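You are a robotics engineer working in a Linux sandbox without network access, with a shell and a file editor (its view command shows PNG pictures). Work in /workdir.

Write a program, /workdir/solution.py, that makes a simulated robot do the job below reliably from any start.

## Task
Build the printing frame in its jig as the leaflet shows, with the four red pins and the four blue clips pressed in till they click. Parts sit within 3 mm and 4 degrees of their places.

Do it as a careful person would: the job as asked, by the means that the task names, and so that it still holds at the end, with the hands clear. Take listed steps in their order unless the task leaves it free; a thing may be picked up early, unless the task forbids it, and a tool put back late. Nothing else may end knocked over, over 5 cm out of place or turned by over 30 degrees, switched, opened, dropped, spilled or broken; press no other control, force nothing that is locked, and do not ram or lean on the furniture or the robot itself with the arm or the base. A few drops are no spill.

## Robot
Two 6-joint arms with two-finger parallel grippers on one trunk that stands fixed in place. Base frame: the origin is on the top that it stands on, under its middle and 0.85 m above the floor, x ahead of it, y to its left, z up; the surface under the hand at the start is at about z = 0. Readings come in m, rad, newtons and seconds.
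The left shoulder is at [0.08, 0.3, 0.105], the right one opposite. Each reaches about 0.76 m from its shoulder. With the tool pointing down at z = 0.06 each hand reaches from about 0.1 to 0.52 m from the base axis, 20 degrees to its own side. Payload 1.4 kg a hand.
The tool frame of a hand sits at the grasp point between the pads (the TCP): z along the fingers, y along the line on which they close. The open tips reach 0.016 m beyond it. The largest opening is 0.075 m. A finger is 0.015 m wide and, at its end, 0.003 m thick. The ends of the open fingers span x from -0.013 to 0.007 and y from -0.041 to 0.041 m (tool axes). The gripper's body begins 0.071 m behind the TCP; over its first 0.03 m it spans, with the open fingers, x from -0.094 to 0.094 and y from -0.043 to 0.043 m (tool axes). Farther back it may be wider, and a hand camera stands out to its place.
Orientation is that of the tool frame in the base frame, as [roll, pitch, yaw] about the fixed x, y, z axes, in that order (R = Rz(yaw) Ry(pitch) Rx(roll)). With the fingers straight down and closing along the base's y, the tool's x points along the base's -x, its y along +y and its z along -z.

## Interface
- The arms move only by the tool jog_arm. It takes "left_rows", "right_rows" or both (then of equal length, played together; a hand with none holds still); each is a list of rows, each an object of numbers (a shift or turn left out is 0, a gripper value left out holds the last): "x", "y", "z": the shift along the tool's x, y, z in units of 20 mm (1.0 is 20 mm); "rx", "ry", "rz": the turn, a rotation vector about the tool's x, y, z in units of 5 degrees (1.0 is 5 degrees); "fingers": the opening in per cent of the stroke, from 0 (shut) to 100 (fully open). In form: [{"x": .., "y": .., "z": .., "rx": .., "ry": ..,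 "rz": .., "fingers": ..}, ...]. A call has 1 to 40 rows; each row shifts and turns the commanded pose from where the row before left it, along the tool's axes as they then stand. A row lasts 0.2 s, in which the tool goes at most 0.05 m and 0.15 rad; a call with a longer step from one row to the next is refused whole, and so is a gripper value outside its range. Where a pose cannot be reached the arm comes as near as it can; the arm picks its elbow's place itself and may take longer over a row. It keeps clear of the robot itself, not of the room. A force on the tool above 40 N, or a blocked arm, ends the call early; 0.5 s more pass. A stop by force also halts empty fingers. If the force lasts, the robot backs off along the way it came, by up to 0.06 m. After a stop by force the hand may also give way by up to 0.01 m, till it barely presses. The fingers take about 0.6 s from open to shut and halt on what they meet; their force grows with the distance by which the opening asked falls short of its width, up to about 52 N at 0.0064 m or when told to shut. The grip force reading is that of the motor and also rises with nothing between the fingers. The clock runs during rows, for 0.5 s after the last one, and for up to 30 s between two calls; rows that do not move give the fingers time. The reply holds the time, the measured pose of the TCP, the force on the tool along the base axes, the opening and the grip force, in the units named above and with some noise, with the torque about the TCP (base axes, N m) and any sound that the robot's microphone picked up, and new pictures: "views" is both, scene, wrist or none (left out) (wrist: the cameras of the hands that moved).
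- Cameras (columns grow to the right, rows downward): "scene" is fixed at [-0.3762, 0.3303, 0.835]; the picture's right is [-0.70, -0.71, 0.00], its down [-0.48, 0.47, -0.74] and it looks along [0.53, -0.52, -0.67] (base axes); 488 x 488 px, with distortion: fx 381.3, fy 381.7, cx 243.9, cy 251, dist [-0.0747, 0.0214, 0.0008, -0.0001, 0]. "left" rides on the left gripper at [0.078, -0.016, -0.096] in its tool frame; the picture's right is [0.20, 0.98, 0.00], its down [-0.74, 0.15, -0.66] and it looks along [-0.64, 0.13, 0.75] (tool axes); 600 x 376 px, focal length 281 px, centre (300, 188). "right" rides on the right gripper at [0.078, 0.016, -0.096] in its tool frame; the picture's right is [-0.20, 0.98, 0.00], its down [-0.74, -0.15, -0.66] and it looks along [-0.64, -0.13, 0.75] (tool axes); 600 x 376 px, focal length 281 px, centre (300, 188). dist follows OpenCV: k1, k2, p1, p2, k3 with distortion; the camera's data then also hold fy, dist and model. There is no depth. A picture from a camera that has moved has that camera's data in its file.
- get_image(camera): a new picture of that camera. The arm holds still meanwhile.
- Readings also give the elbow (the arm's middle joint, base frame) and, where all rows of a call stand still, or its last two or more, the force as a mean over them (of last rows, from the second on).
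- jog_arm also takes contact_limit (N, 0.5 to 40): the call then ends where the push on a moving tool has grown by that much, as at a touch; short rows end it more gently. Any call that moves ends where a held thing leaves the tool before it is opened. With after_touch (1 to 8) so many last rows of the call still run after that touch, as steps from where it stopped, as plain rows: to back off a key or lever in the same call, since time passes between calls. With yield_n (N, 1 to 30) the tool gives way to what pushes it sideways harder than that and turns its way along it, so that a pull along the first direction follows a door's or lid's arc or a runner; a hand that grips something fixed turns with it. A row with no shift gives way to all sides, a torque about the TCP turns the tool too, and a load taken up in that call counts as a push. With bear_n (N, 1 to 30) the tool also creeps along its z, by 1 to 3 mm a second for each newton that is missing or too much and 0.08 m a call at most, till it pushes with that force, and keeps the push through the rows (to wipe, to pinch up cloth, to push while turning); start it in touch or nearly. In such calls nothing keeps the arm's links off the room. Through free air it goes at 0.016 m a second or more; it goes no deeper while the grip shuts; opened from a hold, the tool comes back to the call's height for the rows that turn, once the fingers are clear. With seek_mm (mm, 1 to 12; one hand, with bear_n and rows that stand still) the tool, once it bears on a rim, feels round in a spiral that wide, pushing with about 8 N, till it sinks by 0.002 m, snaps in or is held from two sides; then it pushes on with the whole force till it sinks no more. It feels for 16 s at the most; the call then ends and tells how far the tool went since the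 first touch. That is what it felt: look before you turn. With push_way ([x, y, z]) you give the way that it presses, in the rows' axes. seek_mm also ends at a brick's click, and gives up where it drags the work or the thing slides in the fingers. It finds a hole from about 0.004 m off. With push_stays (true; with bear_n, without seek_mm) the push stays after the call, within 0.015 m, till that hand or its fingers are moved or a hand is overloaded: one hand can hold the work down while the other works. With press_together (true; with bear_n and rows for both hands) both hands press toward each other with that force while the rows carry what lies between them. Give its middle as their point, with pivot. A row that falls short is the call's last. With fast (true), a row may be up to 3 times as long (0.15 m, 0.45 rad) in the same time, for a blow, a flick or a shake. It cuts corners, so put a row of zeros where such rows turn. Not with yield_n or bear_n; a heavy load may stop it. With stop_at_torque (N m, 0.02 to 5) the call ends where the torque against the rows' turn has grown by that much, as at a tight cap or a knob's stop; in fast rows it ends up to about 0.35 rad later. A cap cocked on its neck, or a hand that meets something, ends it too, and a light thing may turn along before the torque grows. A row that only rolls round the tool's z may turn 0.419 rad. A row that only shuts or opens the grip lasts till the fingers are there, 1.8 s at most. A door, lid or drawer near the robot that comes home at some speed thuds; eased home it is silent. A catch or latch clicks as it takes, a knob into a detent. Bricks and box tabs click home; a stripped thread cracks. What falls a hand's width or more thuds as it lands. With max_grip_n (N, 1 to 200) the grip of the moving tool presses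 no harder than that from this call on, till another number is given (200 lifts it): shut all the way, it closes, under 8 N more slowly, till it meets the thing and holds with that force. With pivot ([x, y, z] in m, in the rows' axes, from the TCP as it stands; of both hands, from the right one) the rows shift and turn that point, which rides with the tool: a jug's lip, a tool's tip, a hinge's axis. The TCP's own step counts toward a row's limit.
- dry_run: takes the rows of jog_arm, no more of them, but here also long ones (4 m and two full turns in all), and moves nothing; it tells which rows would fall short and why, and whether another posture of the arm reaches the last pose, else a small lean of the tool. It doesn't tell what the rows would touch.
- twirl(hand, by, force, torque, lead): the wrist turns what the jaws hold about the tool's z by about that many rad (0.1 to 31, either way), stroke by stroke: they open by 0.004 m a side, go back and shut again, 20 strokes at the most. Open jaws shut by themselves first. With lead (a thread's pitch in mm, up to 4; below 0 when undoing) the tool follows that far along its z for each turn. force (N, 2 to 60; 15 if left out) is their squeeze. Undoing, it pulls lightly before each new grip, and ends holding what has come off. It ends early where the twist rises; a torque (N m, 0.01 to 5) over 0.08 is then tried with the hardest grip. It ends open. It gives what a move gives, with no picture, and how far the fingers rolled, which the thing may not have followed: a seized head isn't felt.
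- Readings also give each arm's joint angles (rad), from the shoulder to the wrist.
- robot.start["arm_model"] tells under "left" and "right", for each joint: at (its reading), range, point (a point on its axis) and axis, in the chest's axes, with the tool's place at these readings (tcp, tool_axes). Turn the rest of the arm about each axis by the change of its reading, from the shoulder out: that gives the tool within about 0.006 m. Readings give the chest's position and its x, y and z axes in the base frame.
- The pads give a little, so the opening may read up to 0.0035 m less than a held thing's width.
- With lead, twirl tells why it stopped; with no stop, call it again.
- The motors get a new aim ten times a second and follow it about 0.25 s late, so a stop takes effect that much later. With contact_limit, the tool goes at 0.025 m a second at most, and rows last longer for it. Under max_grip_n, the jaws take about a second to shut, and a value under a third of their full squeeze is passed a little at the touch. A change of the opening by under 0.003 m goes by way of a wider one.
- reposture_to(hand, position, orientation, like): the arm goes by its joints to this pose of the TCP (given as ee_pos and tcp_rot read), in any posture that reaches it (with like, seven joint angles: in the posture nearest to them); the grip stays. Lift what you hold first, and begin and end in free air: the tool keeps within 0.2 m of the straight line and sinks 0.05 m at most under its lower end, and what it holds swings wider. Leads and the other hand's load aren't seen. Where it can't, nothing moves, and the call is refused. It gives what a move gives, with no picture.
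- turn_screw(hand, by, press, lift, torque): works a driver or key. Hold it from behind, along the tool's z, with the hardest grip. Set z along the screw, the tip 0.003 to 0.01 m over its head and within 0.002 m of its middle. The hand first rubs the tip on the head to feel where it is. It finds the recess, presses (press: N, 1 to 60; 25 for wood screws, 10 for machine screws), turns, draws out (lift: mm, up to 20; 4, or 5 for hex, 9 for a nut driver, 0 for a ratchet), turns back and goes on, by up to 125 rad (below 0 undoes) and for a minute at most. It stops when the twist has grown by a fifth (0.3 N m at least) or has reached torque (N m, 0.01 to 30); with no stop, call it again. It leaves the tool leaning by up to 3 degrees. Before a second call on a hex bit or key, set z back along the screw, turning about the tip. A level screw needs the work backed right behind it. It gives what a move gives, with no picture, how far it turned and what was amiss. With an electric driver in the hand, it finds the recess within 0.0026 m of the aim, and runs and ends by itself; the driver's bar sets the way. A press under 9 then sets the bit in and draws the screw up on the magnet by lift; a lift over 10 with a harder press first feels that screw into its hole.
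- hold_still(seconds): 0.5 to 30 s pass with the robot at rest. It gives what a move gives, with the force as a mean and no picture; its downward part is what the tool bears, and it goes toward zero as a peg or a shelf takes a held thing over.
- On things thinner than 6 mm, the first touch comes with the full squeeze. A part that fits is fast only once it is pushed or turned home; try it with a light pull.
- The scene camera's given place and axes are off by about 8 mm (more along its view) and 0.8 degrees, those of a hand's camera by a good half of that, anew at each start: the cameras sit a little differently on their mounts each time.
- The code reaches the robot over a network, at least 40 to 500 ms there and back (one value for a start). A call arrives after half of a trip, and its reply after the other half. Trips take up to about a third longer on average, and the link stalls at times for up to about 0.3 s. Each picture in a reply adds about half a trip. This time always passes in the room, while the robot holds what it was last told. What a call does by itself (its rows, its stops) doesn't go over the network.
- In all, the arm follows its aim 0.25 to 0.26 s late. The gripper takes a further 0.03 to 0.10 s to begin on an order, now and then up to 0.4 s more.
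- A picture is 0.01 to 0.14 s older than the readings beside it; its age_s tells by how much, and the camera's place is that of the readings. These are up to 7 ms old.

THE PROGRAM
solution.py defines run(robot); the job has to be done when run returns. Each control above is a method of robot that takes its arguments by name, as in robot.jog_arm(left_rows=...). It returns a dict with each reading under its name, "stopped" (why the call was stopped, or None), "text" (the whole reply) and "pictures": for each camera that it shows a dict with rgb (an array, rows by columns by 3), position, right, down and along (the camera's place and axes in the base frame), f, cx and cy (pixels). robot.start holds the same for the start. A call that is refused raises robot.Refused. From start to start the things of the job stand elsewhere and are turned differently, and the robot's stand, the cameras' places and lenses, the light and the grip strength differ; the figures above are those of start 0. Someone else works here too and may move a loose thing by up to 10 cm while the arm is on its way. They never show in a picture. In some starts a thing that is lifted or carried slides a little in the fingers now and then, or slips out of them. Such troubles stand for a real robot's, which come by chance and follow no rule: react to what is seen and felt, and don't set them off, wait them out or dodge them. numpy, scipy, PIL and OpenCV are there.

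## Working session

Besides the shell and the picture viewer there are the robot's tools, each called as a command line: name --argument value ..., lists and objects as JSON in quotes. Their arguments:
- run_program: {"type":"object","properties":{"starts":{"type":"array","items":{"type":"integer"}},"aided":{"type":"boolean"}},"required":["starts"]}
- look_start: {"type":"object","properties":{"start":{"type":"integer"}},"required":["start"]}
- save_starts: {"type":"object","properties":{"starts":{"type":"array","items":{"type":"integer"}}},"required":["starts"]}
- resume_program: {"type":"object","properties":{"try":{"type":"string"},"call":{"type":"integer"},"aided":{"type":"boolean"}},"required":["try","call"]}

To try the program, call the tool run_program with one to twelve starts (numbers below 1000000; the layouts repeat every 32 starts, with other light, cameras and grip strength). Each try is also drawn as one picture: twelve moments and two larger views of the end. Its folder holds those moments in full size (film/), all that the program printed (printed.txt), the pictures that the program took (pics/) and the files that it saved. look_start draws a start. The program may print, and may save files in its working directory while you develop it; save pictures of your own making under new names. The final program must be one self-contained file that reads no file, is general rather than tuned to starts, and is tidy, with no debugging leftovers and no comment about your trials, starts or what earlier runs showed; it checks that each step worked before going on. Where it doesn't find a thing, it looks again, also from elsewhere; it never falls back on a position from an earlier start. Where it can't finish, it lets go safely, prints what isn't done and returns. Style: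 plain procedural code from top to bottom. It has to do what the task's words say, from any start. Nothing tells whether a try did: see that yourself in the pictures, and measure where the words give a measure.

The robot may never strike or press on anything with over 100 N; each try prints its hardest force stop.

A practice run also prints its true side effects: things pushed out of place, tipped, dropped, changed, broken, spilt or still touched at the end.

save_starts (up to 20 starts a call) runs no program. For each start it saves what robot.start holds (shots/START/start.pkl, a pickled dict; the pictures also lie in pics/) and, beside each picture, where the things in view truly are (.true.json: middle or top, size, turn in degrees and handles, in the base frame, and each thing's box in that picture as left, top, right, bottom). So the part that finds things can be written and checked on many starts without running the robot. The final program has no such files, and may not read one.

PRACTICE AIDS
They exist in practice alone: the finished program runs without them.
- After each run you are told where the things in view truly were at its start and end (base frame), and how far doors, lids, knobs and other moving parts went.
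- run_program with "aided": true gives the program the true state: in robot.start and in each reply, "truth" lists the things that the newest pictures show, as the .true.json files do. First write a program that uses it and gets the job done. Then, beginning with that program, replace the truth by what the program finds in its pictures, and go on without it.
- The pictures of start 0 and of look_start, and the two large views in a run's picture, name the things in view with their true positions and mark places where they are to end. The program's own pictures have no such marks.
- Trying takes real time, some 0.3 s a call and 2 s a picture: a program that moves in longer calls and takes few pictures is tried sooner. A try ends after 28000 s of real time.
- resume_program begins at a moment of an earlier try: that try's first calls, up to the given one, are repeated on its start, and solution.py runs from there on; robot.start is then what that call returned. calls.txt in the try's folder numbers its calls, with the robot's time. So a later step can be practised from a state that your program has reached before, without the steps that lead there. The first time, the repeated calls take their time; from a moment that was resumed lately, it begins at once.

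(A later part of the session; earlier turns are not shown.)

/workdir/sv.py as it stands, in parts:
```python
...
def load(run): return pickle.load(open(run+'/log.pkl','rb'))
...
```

run_program --starts '[217,219,220,221,222,223,212,195]' --aided true

```text
start 217: the program ran to its end; ended at 1120 s after 367 calls; force stops 0; side effects: none; picture: runs/033_start217/film.png
truly, at the start (base frame, m): long frame bar middle [0.211, -0.46, 0.024], turned -90.0 degrees; short frame bar middle [0.429, -0.348, 0.02], turned -176.0 degrees; long frame bar middle [0.276, -0.472, 0.024], turned -95.0 degrees; short frame bar middle [0.497, -0.169, 0.012], turned 75.0 degrees; yellow mesh panel middle [0.427, 0.145, 0.016], turned -90.0 degrees; blue mesh clip middle [0.118, -0.486, 0.005], turned -73.0 degrees; red corner pin middle [0.509, 0.013, 0.017], turned 67.0 degrees; blue mesh clip middle [0.436, -0.459, 0.013], turned 2.0 degrees; red corner pin middle [0.505, -0.036, 0.017], turned -4.0 degrees; blue mesh clip middle [0.394, -0.591, 0.013], turned -11.0 degrees; red corner pin middle [0.312, 0.125, 0.025], turned 129.0 degrees; blue mesh clip middle [0.635, -0.465, 0.005], turned 153.0 degrees; mesh panel board middle [0.387, 0.145, 0.016], turned -90.0 degrees; front panel of the first station middle [0.127, -0.782, 0.0], its own corners [[0.088, -0.624, 0.0], [0.084, -0.925, 0.0], [0.19, -0.949, 0.0], [0.202, -0.63, 0.0]], 100% lying open; sample screen middle [0.425, 0.47, 0.013], turned -90.0 degrees; middle panel of the first station middle [0.29, -0.797, 0.0], its own corners [[0.25, -0.641, 0.0], [0.247, -0.94, 0.0], [0.351, -0.96, 0.0], [0.364, -0.65, 0.0]], 100% lying open
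truly, at the end (base frame, m): long frame bar middle [0.398, -0.15, 0.032], turned 90.0 degrees; short frame bar middle [0.313, -0.034, 0.028], turned 180.0 degrees; long frame bar middle [0.227, -0.149, 0.032], turned -90.0 degrees; short frame bar middle [0.313, -0.265, 0.028], turned 0.0 degrees; yellow mesh panel middle [0.312, -0.148, 0.044], turned -90.0 degrees; red corner pin middle [0.227, -0.034, 0.035], turned -112.0 degrees; blue mesh clip middle [0.395, -0.2, 0.045], turned 90.0 degrees; red corner pin middle [0.398, -0.035, 0.035], turned -75.0 degrees; blue mesh clip middle [0.23, -0.199, 0.045], turned 90.0 degrees; red corner pin middle [0.227, -0.264, 0.035], turned 75.0 degrees; blue mesh clip middle [0.23, -0.099, 0.045], turned 90.0 degrees; red corner pin middle [0.398, -0.265, 0.035], turned 108.0 degrees; blue mesh clip middle [0.395, -0.1, 0.045], turned -91.0 degrees; small squeegee middle [0.237, 0.47, 0.034], turned -90.0 degrees; front panel of the first station middle [0.127, -0.782, 0.0], its own corners [[0.088, -0.624, 0.0], [0.084, -0.925, 0.0], [0.19, -0.949, 0.0], [0.202, -0.63, 0.0]], 100% lying open; middle panel of the first station middle [0.29, -0.797, 0.0], its own corners [[0.25, -0.641, 0.0], [0.247, -0.94, 0.0], [0.351, -0.96, 0.0], [0.364, -0.65, 0.0]], 100% lying open
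truly, parts that move: first near wing screw turns from 0 (shut) to 180 (open) degrees: 0 at the start, 0 to 0 on the way, 0 at the end; first near register stop slides from -40 (shut) to 40 (open) mm: 0 at the start, 0 to 0 on the way, 0 at the end
The frame is built.

start 219: the program ran to its end; ended at 1142 s after 382 calls; force stops 0; side effects: none; picture: runs/033_start219/film.png
truly, at the start (base frame, m): long frame bar middle [0.211, -0.56, 0.024], turned -90.0 degrees; short frame bar middle [0.471, -0.461, 0.02], turned 0.0 degrees; long frame bar middle [0.263, -0.56, 0.024], turned 90.0 degrees; short frame bar middle [0.494, -0.556, 0.02], turned -1.0 degrees; yellow mesh panel middle [0.413, 0.054, 0.016], turned 105.0 degrees; red corner pin middle [0.216, 0.118, 0.017], turned 3.0 degrees; blue mesh clip middle [0.115, -0.606, 0.005], turned -63.0 degrees; red corner pin middle [0.507, -0.14, 0.017], turned -103.0 degrees; blue mesh clip middle [0.417, -0.645, 0.013], turned -153.0 degrees; red corner pin middle [0.176, -0.021, 0.017], turned -62.0 degrees; blue mesh clip middle [0.372, -0.72, 0.01], turned -130.0 degrees; red corner pin middle [0.268, 0.115, 0.026], turned -16.0 degrees; blue mesh clip middle [0.525, -0.657, 0.012], turned 14.0 degrees; sample screen middle [0.425, 0.37, 0.013], turned -90.0 degrees; small squeegee middle [0.237, 0.37, 0.034], turned -90.0 degrees; frame bar board middle [0.351, -0.56, 0.004], turned -90.0 degrees
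truly, at the end (base frame, m): long frame bar middle [0.398, -0.251, 0.032], turned 90.0 degrees; short frame bar middle [0.313, -0.366, 0.028], turned 0.0 degrees; long frame bar middle [0.227, -0.251, 0.032], turned -90.0 degrees; short frame bar middle [0.313, -0.136, 0.028], turned 180.0 degrees; yellow mesh panel middle [0.313, -0.252, 0.044], turned 90.0 degrees; red corner pin middle [0.398, -0.366, 0.035], turned 22.0 degrees; blue mesh clip middle [0.395, -0.201, 0.045], turned 91.0 degrees; red corner pin middle [0.227, -0.136, 0.036], turned -63.0 degrees; blue mesh clip middle [0.23, -0.201, 0.045], turned 90.0 degrees; red corner pin middle [0.227, -0.366, 0.036], turned -122.0 degrees; blue mesh clip middle [0.395, -0.301, 0.045], turned -90.0 degrees; red corner pin middle [0.398, -0.136, 0.035], turned 4.0 degrees; blue mesh clip middle [0.23, -0.301, 0.045], turned -90.0 degrees; frame bar board middle [0.357, -0.559, 0.004], turned -89.0 degrees; front panel of the first station middle [0.127, -0.882, 0.0], its own corners [[0.088, -0.724, 0.0], [0.084, -1.025, 0.0], [0.19, -1.049, 0.0], [0.202, -0.73, 0.0]], 100% lying open; small squeegee middle [0.237, 0.37, 0.034], turned -90.0 degrees
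truly, parts that move: first near wing screw turns from 0 (shut) to 180 (open) degrees: 0 at the start, 0 to 0 on the way, 0 at the end
The frame is built.

start 220: the program ran to its end; ended at 1219 s after 436 calls; force stops 0; side effects: none; picture: runs/033_start220/film.png
truly, at the start (base frame, m): long frame bar middle [0.211, -0.46, 0.024], turned -90.0 degrees; short frame bar middle [0.415, -0.355, 0.02], turned -180.0 degrees; long frame bar middle [0.114, -0.489, 0.016], turned 102.0 degrees; short frame bar middle [0.433, -0.452, 0.02], turned 0.0 degrees; yellow mesh panel middle [0.427, 0.145, 0.016], turned -90.0 degrees; red corner pin middle [0.208, 0.072, 0.017], turned 7.0 degrees; blue mesh clip middle [0.414, -0.597, 0.013], turned -24.0 degrees; red corner pin middle [0.196, 0.124, 0.017], turned 1.0 degrees; blue mesh clip middle [0.555, -0.573, 0.006], turned -58.0 degrees; red corner pin middle [0.245, 0.029, 0.017], turned 133.0 degrees; blue mesh clip middle [0.339, -0.536, 0.013], turned -96.0 degrees; red corner pin middle [0.243, 0.076, 0.017], turned 3.0 degrees; blue mesh clip middle [0.271, -0.579, 0.013], turned -20.0 degrees; mesh panel board middle [0.387, 0.145, 0.016], turned -90.0 degrees; sample screen middle [0.425, 0.47, 0.013], turned -90.0 degrees; frame bar board middle [0.351, -0.46, 0.004], turned -90.0 degrees
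truly, at the end (base frame, m): long frame bar middle [0.397, -0.151, 0.032], turned 90.0 degrees; short frame bar middle [0.312, -0.035, 0.028], turned 180.0 degrees; long frame bar middle [0.227, -0.15, 0.032], turned -90.0 degrees; short frame bar middle [0.312, -0.266, 0.028], turned 0.0 degrees; yellow mesh panel middle [0.311, -0.152, 0.044], turned -90.0 degrees; red corner pin middle [0.227, -0.035, 0.035], turned 28.0 degrees; blue mesh clip middle [0.23, -0.1, 0.045], turned 90.0 degrees; red corner pin middle [0.397, -0.036, 0.035], turned -20.0 degrees; blue mesh clip middle [0.394, -0.101, 0.045], turned 90.0 degrees; red corner pin middle [0.397, -0.266, 0.035], turned 95.0 degrees; blue mesh clip middle [0.394, -0.201, 0.045], turned 90.0 degrees; red corner pin middle [0.227, -0.265, 0.035], turned 42.0 degrees; blue mesh clip middle [0.23, -0.2, 0.045], turned 90.0 degrees; small squeegee middle [0.237, 0.47, 0.034], turned -90.0 degrees; front panel of the first station middle [0.127, -0.782, 0.0], its own corners [[0.088, -0.624, 0.0], [0.084, -0.925, 0.0], [0.19, -0.949, 0.0], [0.202, -0.63, 0.0]], 100% lying open; middle panel of the first station middle [0.29, -0.797, 0.0], its own corners [[0.25, -0.641, 0.0], [0.247, -0.94, 0.0], [0.351, -0.96, 0.0], [0.364, -0.65, 0.0]], 100% lying open
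The frame is built.

start 221: the program ran to its end; ended at 1118 s after 330 calls; force stops 0; side effects: none; picture: runs/033_start221/film.png
truly, at the start (base frame, m): long frame bar middle [0.088, -0.574, 0.016], turned 89.0 degrees; short frame bar middle [0.463, -0.182, 0.012], turned 84.0 degrees; long frame bar middle [0.188, -0.624, 0.024], turned 108.0 degrees; short frame bar middle [0.35, -0.437, 0.02], turned 37.0 degrees; yellow mesh panel middle [0.399, 0.092, 0.016], turned -93.0 degrees; red corner pin middle [0.164, -0.008, 0.017], turned -162.0 degrees; blue mesh clip middle [0.3, -0.652, 0.012], turned -115.0 degrees; red corner pin middle [0.173, 0.178, 0.017], turned -112.0 degrees; blue mesh clip middle [0.454, -0.566, 0.013], turned 72.0 degrees; red corner pin middle [0.257, 0.212, 0.025], turned 165.0 degrees; blue mesh clip middle [0.483, -0.642, 0.01], turned 111.0 degrees; red corner pin middle [0.211, -0.013, 0.025], turned 46.0 degrees; blue mesh clip middle [0.525, -0.521, 0.005], turned -96.0 degrees; sample screen middle [0.375, 0.42, 0.013], turned -90.0 degrees; frame bar board middle [0.301, -0.51, 0.004], turned -90.0 degrees; mesh panel board middle [0.337, 0.095, 0.016], turned -90.0 degrees
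truly, at the end (base frame, m): long frame bar middle [0.177, -0.201, 0.032], turned -90.0 degrees; short frame bar middle [0.262, -0.085, 0.028], turned 180.0 degrees; long frame bar middle [0.347, -0.2, 0.032], turned 90.0 degrees; short frame bar middle [0.261, -0.316, 0.028], turned 0.0 degrees; yellow mesh panel middle [0.262, -0.202, 0.044], turned -90.0 degrees; red corner pin middle [0.176, -0.316, 0.035], turned 120.0 degrees; blue mesh clip middle [0.18, -0.251, 0.045], turned -91.0 degrees; red corner pin middle [0.347, -0.085, 0.035], turned -133.0 degrees; blue mesh clip middle [0.18, -0.151, 0.045], turned 90.0 degrees; red corner pin middle [0.178, -0.086, 0.035], turned -175.0 degrees; blue mesh clip middle [0.344, -0.15, 0.045], turned -90.0 degrees; red corner pin middle [0.347, -0.315, 0.035], turned -57.0 degrees; blue mesh clip middle [0.344, -0.25, 0.045], turned -90.0 degrees; small squeegee middle [0.187, 0.42, 0.034], turned -90.0 degrees; frame bar board middle [0.302, -0.511, 0.004], turned -90.0 degrees; front panel of the first station middle [0.077, -0.832, 0.0], its own corners [[0.038, -0.674, 0.0], [0.034, -0.975, 0.0], [0.14, -0.999, 0.0], [0.152, -0.68, 0.0]], 100% lying open
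The frame is built.

start 222: the program ran to its end; ended at 1278 s after 403 calls; force stops 0; side effects: none; picture: runs/033_start222/film.png
truly, at the start (base frame, m): long frame bar middle [0.162, -0.521, 0.023], turned -116.0 degrees; short frame bar middle [0.415, -0.355, 0.02], turned -180.0 degrees; long frame bar middle [0.263, -0.46, 0.024], turned 90.0 degrees; short frame bar middle [0.536, -0.626, 0.013], turned -170.0 degrees; yellow mesh panel middle [0.427, 0.145, 0.016], turned -90.0 degrees; red corner pin middle [0.253, 0.237, 0.025], turned 32.0 degrees; blue mesh clip middle [0.322, -0.611, 0.01], turned 57.0 degrees; red corner pin middle [0.19, 0.221, 0.017], turned -61.0 degrees; blue mesh clip middle [0.327, -0.477, 0.013], turned -16.0 degrees; blue mesh clip middle [0.547, -0.47, 0.005], turned -88.0 degrees; blue mesh clip middle [0.453, -0.479, 0.013], turned 33.0 degrees; mesh panel board middle [0.387, 0.145, 0.016], turned -90.0 degrees; front panel of the first station middle [0.127, -0.782, 0.0], its own corners [[0.088, -0.625, 0.0], [0.084, -0.925, 0.0], [0.19, -0.949, 0.0], [0.202, -0.63, 0.0]], 100% lying open; sample screen middle [0.425, 0.47, 0.013], turned -90.0 degrees; middle panel of the first station middle [0.29, -0.797, 0.0], its own corners [[0.25, -0.641, 0.0], [0.247, -0.94, 0.0], [0.351, -0.96, 0.0], [0.364, -0.65, 0.0]], 100% lying open; small squeegee middle [0.237, 0.47, 0.034], turned -90.0 degrees
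truly, at the end (base frame, m): long frame bar middle [0.398, -0.149, 0.032], turned 90.0 degrees; short frame bar middle [0.313, -0.034, 0.028], turned -180.0 degrees; long frame bar middle [0.227, -0.149, 0.032], turned -90.0 degrees; short frame bar middle [0.313, -0.265, 0.028], turned 0.0 degrees; yellow mesh panel middle [0.313, -0.148, 0.044], turned -90.0 degrees; red corner pin middle [0.398, -0.034, 0.035], turned -129.0 degrees; blue mesh clip middle [0.23, -0.099, 0.045], turned 90.0 degrees; red corner pin middle [0.227, -0.034, 0.035], turned -102.0 degrees; blue mesh clip middle [0.395, -0.099, 0.045], turned 90.0 degrees; red corner pin middle [0.227, -0.264, 0.036], turned -69.0 degrees; blue mesh clip middle [0.395, -0.199, 0.045], turned 90.0 degrees; red corner pin middle [0.398, -0.264, 0.035], turned 134.0 degrees; blue mesh clip middle [0.23, -0.199, 0.045], turned 90.0 degrees; small squeegee middle [0.237, 0.47, 0.034], turned -90.0 degrees; front panel of the first station middle [0.127, -0.782, 0.0], its own corners [[0.088, -0.624, 0.0], [0.084, -0.925, 0.0], [0.19, -0.949, 0.0], [0.202, -0.63, 0.0]], 100% lying open; middle panel of the first station middle [0.29, -0.797, 0.0], its own corners [[0.25, -0.641, 0.0], [0.247, -0.94, 0.0], [0.351, -0.96, 0.0], [0.364, -0.65, 0.0]], 100% lying open
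truly, parts that move: first near register stop slides from -40 (shut) to 40 (open) mm: 0 at the start, 0 to 0 on the way, 0 at the end
The frame is built.

start 223: the program ran to its end; ended at 1128 s after 380 calls; force stops 0; side effects: none; picture: runs/033_start223/film.png
truly, at the start (base frame, m): long frame bar middle [0.211, -0.36, 0.024], turned -90.0 degrees; short frame bar middle [0.415, -0.255, 0.02], turned -180.0 degrees; long frame bar middle [0.263, -0.36, 0.024], turned 90.0 degrees; short frame bar middle [0.455, -0.347, 0.02], turned 176.0 degrees; yellow mesh panel middle [0.427, 0.245, 0.016], turned -90.0 degrees; red corner pin middle [0.173, 0.212, 0.017], turned -142.0 degrees; blue mesh clip middle [0.38, -0.426, 0.013], turned -120.0 degrees; red corner pin middle [0.172, -0.015, 0.017], turned 47.0 degrees; blue mesh clip middle [0.112, -0.453, 0.005], turned 72.0 degrees; red corner pin middle [0.142, -0.065, 0.017], turned 134.0 degrees; blue mesh clip middle [0.473, -0.476, 0.013], turned -35.0 degrees; red corner pin middle [0.296, 0.12, 0.017], turned 126.0 degrees; blue mesh clip middle [0.604, -0.358, 0.005], turned -81.0 degrees; mesh panel board middle [0.387, 0.245, 0.016], turned -90.0 degrees; frame bar board middle [0.351, -0.36, 0.004], turned -90.0 degrees; frame jig middle [0.312, -0.05, 0.013], turned -90.0 degrees
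truly, at the end (base frame, m): long frame bar middle [0.398, -0.049, 0.032], turned 90.0 degrees; short frame bar middle [0.313, 0.066, 0.028], turned -180.0 degrees; long frame bar middle [0.227, -0.049, 0.032], turned -90.0 degrees; short frame bar middle [0.313, -0.164, 0.028], turned 0.0 degrees; yellow mesh panel middle [0.314, -0.048, 0.044], turned -90.0 degrees; red corner pin middle [0.398, 0.066, 0.035], turned 79.0 degrees; blue mesh clip middle [0.23, 0.001, 0.045], turned 90.0 degrees; red corner pin middle [0.227, 0.066, 0.035], turned 88.0 degrees; blue mesh clip middle [0.395, 0.001, 0.045], turned -89.0 degrees; small squeegee middle [0.237, 0.57, 0.034], turned -90.0 degrees; front panel of the first station middle [0.127, -0.682, 0.0], its own corners [[0.088, -0.524, 0.0], [0.084, -0.825, 0.0], [0.19, -0.849, 0.0], [0.202, -0.53, 0.0]], 100% lying open; middle panel of the first station middle [0.29, -0.697, 0.0], its own corners [[0.25, -0.541, 0.0], [0.247, -0.84, 0.0], [0.351, -0.86, 0.0], [0.364, -0.55, 0.0]], 100% lying open; first near wing screw middle [-0.112, -0.696, 0.025], turned to 0.0 degrees (shut 0.0, open 180.0); first near register stop middle [-0.107, -0.696, -0.007], slid to 0.0 (shut -0.04, open 0.04); sample screen middle [0.425, 0.57, 0.013], turned -90.0 degrees; back panel of the first station middle [0.446, -0.701, 0.0], its own corners [[0.406, -0.548, 0.0], [0.403, -0.844, 0.0], [0.508, -0.861, 0.0], [0.517, -0.557, 0.0]], 100% lying open
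truly, parts that move: first near wing screw turns from 0 (shut) to 180 (open) degrees: 0 at the start, 0 to 0 on the way, 0 at the end; first near register stop slides from -40 (shut) to 40 (open) mm: 0 at the start, 0 to 0 on the way, 0 at the end
The frame is built.

start 212: the program ran to its end; ended at 1262 s after 367 calls; force stops 0; side effects: none; picture: runs/033_start212/film.png
truly, at the start (base frame, m): long frame bar middle [0.143, -0.612, 0.024], turned -92.0 degrees; short frame bar middle [0.35, -0.514, 0.02], turned 178.0 degrees; long frame bar middle [0.194, -0.614, 0.024], turned 88.0 degrees; short frame bar middle [0.347, -0.578, 0.02], turned -2.0 degrees; yellow mesh panel middle [0.348, -0.031, 0.016], turned -87.0 degrees; red corner pin middle [0.128, -0.105, 0.017], turned 66.0 degrees; blue mesh clip middle [0.065, -0.606, 0.005], turned 123.0 degrees; red corner pin middle [0.484, -0.039, 0.011], turned 91.0 degrees; blue mesh clip middle [0.299, -0.644, 0.013], turned -8.0 degrees; red corner pin middle [0.187, -0.01, 0.017], turned -122.0 degrees; blue mesh clip middle [0.537, -0.602, 0.005], turned 46.0 degrees; red corner pin middle [0.189, -0.05, 0.017], turned -169.0 degrees; blue mesh clip middle [0.448, -0.642, 0.013], turned -89.0 degrees; sample screen middle [0.375, 0.32, 0.013], turned -90.0 degrees; frame bar board middle [0.282, -0.617, 0.004], turned -92.0 degrees; small squeegee middle [0.187, 0.32, 0.034], turned -90.0 degrees
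truly, at the end (base frame, m): long frame bar middle [0.348, -0.3, 0.032], turned 90.0 degrees; short frame bar middle [0.263, -0.185, 0.028], turned -180.0 degrees; long frame bar middle [0.177, -0.3, 0.032], turned -90.0 degrees; short frame bar middle [0.262, -0.415, 0.028], turned 0.0 degrees; yellow mesh panel middle [0.263, -0.3, 0.044], turned -90.0 degrees; red corner pin middle [0.348, -0.415, 0.036], turned -73.0 degrees; blue mesh clip middle [0.18, -0.35, 0.045], turned 89.0 degrees; red corner pin middle [0.348, -0.185, 0.035], turned 33.0 degrees; blue mesh clip middle [0.18, -0.25, 0.045], turned 90.0 degrees; red corner pin middle [0.177, -0.185, 0.035], turned 158.0 degrees; blue mesh clip middle [0.345, -0.35, 0.045], turned 90.0 degrees; red corner pin middle [0.177, -0.415, 0.035], turned 52.0 degrees; blue mesh clip middle [0.345, -0.25, 0.045], turned 89.0 degrees; frame bar board middle [0.282, -0.617, 0.004], turned -92.0 degrees; small squeegee middle [0.187, 0.32, 0.034], turned -90.0 degrees; front panel of the first station middle [0.077, -0.932, 0.0], its own corners [[0.038, -0.774, 0.0], [0.034, -1.075, 0.0], [0.14, -1.099, 0.0], [0.152, -0.78, 0.0]], 100% lying open
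The frame is built.

start 195: the program ran to its end; ended at 1480 s after 432 calls; force stops 0; side effects: none; picture: runs/033_start195/film.png
truly, at the start (base frame, m): long frame bar middle [0.313, -0.563, 0.024], turned 90.0 degrees; short frame bar middle [0.415, -0.355, 0.02], turned -180.0 degrees; long frame bar middle [0.263, -0.46, 0.024], turned 90.0 degrees; short frame bar middle [0.525, -0.412, 0.02], turned 178.0 degrees; yellow mesh panel middle [0.427, 0.145, 0.016], turned -90.0 degrees; red corner pin middle [0.219, 0.219, 0.009], turned 178.0 degrees; blue mesh clip middle [0.548, -0.558, 0.006], turned -124.0 degrees; red corner pin middle [0.531, 0.129, 0.017], turned -22.0 degrees; blue mesh clip middle [0.076, -0.485, 0.005], turned 150.0 degrees; red corner pin middle [0.178, 0.258, 0.017], turned -31.0 degrees; blue mesh clip middle [0.457, -0.606, 0.011], turned 154.0 degrees; red corner pin middle [0.131, -0.133, 0.017], turned -161.0 degrees; blue mesh clip middle [0.6, -0.468, 0.005], turned 25.0 degrees; mesh panel board middle [0.387, 0.145, 0.016], turned -90.0 degrees; front panel of the first station middle [0.127, -0.782, 0.0], its own corners [[0.088, -0.624, 0.0], [0.084, -0.925, 0.0], [0.19, -0.949, 0.0], [0.202, -0.63, 0.0]], 100% lying open; sample screen middle [0.425, 0.47, 0.013], turned -90.0 degrees
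truly, at the end (base frame, m): long frame bar middle [0.397, -0.15, 0.032], turned 90.0 degrees; short frame bar middle [0.312, -0.035, 0.028], turned 180.0 degrees; long frame bar middle [0.227, -0.15, 0.032], turned -90.0 degrees; short frame bar middle [0.312, -0.265, 0.028], turned 0.0 degrees; yellow mesh panel middle [0.312, -0.149, 0.044], turned -90.0 degrees; red corner pin middle [0.397, -0.265, 0.035], turned 22.0 degrees; blue mesh clip middle [0.394, -0.2, 0.045], turned -90.0 degrees; red corner pin middle [0.397, -0.035, 0.036], turned -63.0 degrees; blue mesh clip middle [0.23, -0.2, 0.045], turned -90.0 degrees; red corner pin middle [0.227, -0.035, 0.035], turned 108.0 degrees; blue mesh clip middle [0.23, -0.1, 0.045], turned -90.0 degrees; red corner pin middle [0.227, -0.265, 0.035], turned -162.0 degrees; blue mesh clip middle [0.394, -0.1, 0.045], turned 90.0 degrees; small squeegee middle [0.237, 0.47, 0.034], turned -90.0 degrees; front panel of the first station middle [0.127, -0.782, 0.0], its own corners [[0.088, -0.624, 0.0], [0.084, -0.925, 0.0], [0.19, -0.949, 0.0], [0.202, -0.63, 0.0]], 100% lying open; middle panel of the first station middle [0.29, -0.797, 0.0], its own corners [[0.25, -0.641, 0.0], [0.247, -0.94, 0.0], [0.351, -0.96, 0.0], [0.364, -0.65, 0.0]], 100% lying open
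The frame is built.
```

```bash
cd /workdir; for r in runs/033_*; do echo == $r; grep "SLID\|STUCK\|STOPPED\|SHORT\|pop" $r/trace.txt | cut -c1-120; done; cat > fin.py <<'EOF'
import pickle,sys,glob
for run in sorted(glob.glob('runs/'+sys.argv[1]+'*')):
    L=[e for e in pickle.load(open(run+'/log.pkl','rb')) if e[0]=='call' and e[4].get('truth')]
    best=None
    for e in L:
        T=[t for t in e[4]['truth'] if any(w in t['name'] for w in('clip','pin','bar','mesh')) and 'board' not in t['name'] and 'rack' not in t['name']]
        if len(T)==13: best=(e[1],T)
    print(run,L[-1][1],best and (best[0],' '.join('%s%d'%(t['name'].split()[0][0],round(t['centre'][2]*1e3)) for t in best[1])))
EOF
python3 fin.py 033; python3 fin.py 032_start216; python3 fin.py 030_start166
```

```text
== runs/033_start195
84 403s STOPPED stopped in row 8 (right hand): the held thing left the tool; the commanded pose is now the measured one
85 404s STUCK the right arm did not get there (stopped in row 8 (right hand): the held thing left the tool; the commande
165 689s STUCK no way to grasp the pin was found
189 760s SHORT ar as the arm can: row 1 (row 1: the arm can't take that pose from this posture; short by 0.0 m and 0.052
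273 991s STUCK no way to grasp the pin was found
276 1012s STUCK no way to grasp the pin was found
== runs/033_start212
== runs/033_start217
== runs/033_start219
170 625s STUCK something is in the way of the right hand
== runs/033_start220
234 739s STUCK the pin has slipped out of the fingers
235 740s STOPPED stopped in row 1 (right hand): the held thing left the tool; the commanded pose is now the measured one
236 740s STUCK the right arm did not get there (stopped in row 1 (right hand): the held thing left the tool; the command
410 1163s STUCK something is in the way of the right hand
== runs/033_start221
188 707s SHORT far as the arm can: row 1 (row 1: the arm can't take that pose from this posture; short by 0.0 m and 0.07
== runs/033_start222
149 587s STUCK the pin is no longer where it was
== runs/033_start223
runs/033_start195 432 (432, 'l32 s28 l32 s28 y44 r35 b45 r36 b45 r35 b45 r35 b45')
runs/033_start212 367 (367, 'l32 s28 l32 s28 y44 r36 b45 r35 b45 r35 b45 r35 b45')
runs/033_start217 367 (367, 'l32 s28 l32 s28 y44 r35 b45 r35 b45 r35 b45 r35 b45')
runs/033_start219 382 (382, 'l32 s28 l32 s28 y44 r35 b45 r36 b45 r36 b45 r35 b45')
runs/033_start220 436 (436, 'l32 s28 l32 s28 y44 r35 b45 r35 b45 r35 b45 r35 b45')
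runs/033_start221 330 (330, 'l32 s28 l32 s28 y44 r35 b45 r35 b45 r35 b45 r35 b45')
runs/033_start222 403 (352, 'l32 s28 l32 s28 y44 r35 b10 r35 b13 r36 b45 r35 b45')
runs/033_start223 380 (380, 'l32 s28 l32 s28 y44 r35 b45 r35 b45 r35 b45 r35 b45')
runs/032_start216 340 (340, 'l32 s28 l32 s28 y44 r35 b45 r35 b45 r35 b45 r35 b45')
runs/030_start166 486 (486, 'l32 s28 l32 s28 y44 r35 b45 r35 b45 r35 b45 r35 b45')
```

View /workdir/runs/033_start223/film.png

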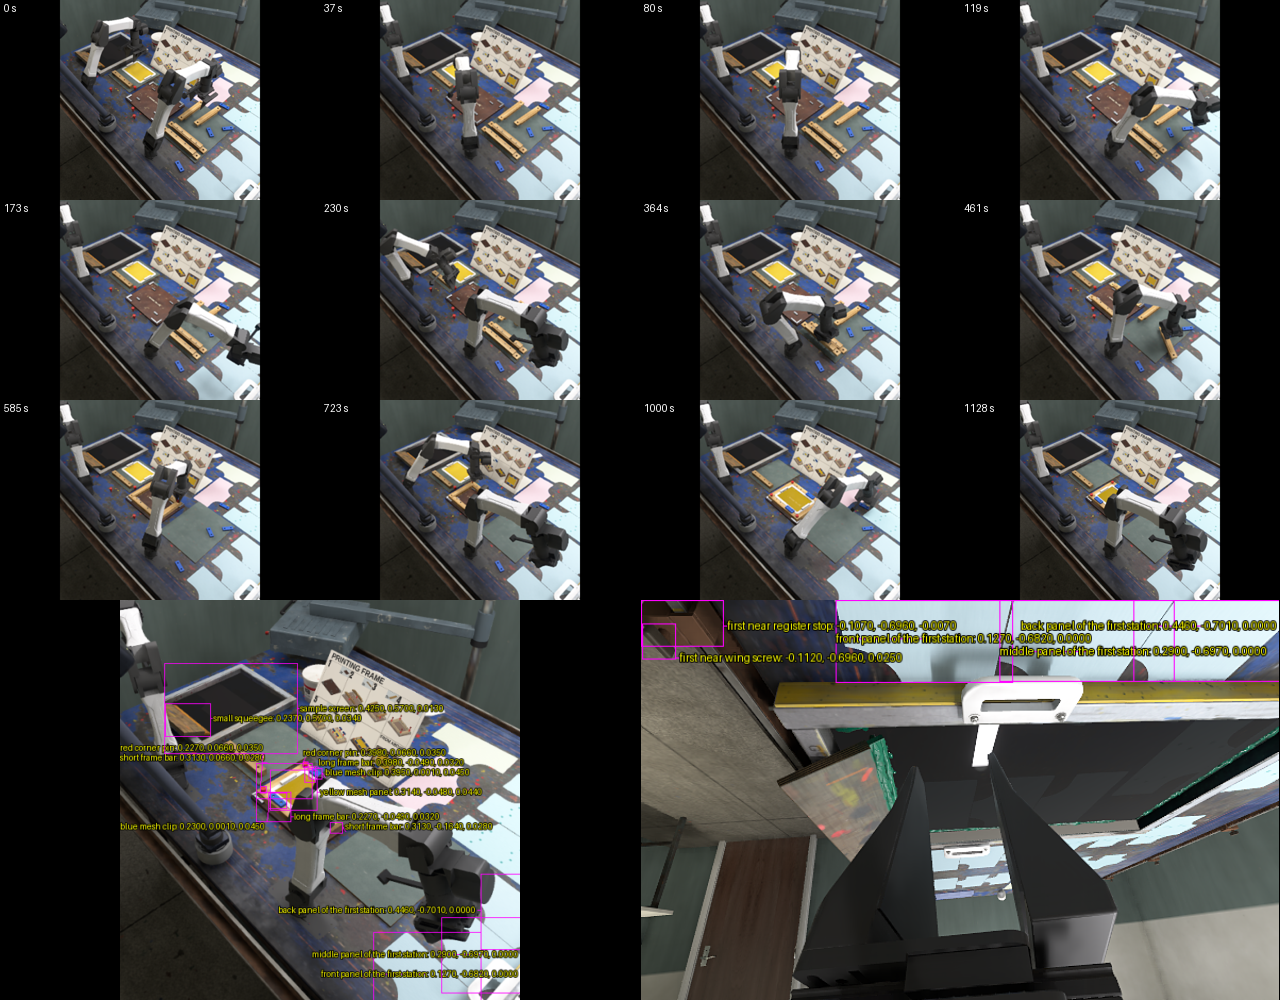

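```bash
cd /workdir && ls && wc -l src/* && cat build.py
```

```text
__pycache__
ba2.py
build.py
dbg.py
dev.py
devrun.py
e1.py
e2.py
ed.py
errm.py
errm2.py
ev.py
fin.py
g1.pkl
kin.py
lagm.py
lay.py
lay2.py
mem.txt
mont.py
o1.txt
o2.txt
ortho.py
pics
plot.py
pv.py
runs
sfm.py
shots
solution.py
src
src_bak1
src_bak2
src_bak3
src_bak4
src_bak5
start0
sv.py
t1.py
t10.py
t11.py
t12.py
t13.py
t14.py
t15.py
t16.py
t17.py
t18.py
t19.py
t2.py
t20.py
t21.py
t22.py
t23.py
t24.py
t25.py
t26.py
t27.py
t28.py
t29.py
t3.py
t30.py
t31.py
t32.py
t33.py
t34.py
t35.py
t36.py
t37.py
t38.py
t39.py
t4.py
t40.py
t41.py
t42.py
t5.py
t6.py
t7.py
t8.py
t9.py
tf.sh
tt.py
v
x1.py
x2.py
x3.py
x4.py
x5.py
x6.py
x7.py
x8.py
zv.py
   84 src/00_head.py
  178 src/10_shapes.py
  156 src/20_arms.py
   45 src/22_room.py
  197 src/25_motion.py
  153 src/30_edges.py
  184 src/32_search.py
  159 src/35_looking.py
   91 src/40_survey.py
  277 src/50_plans.py
  290 src/60_handling.py
  139 src/80_run.py
 1953 total
import glob,sys
s='\n\n'.join(open(f).read().rstrip()+'\n' for f in sorted(glob.glob('/workdir/src/[0-8]*.py')))
for f in sys.argv[1:]: s+='\n\n'+open(f).read()
open('/workdir/solution.py','w').write(s); compile(s,'solution.py','exec')
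```

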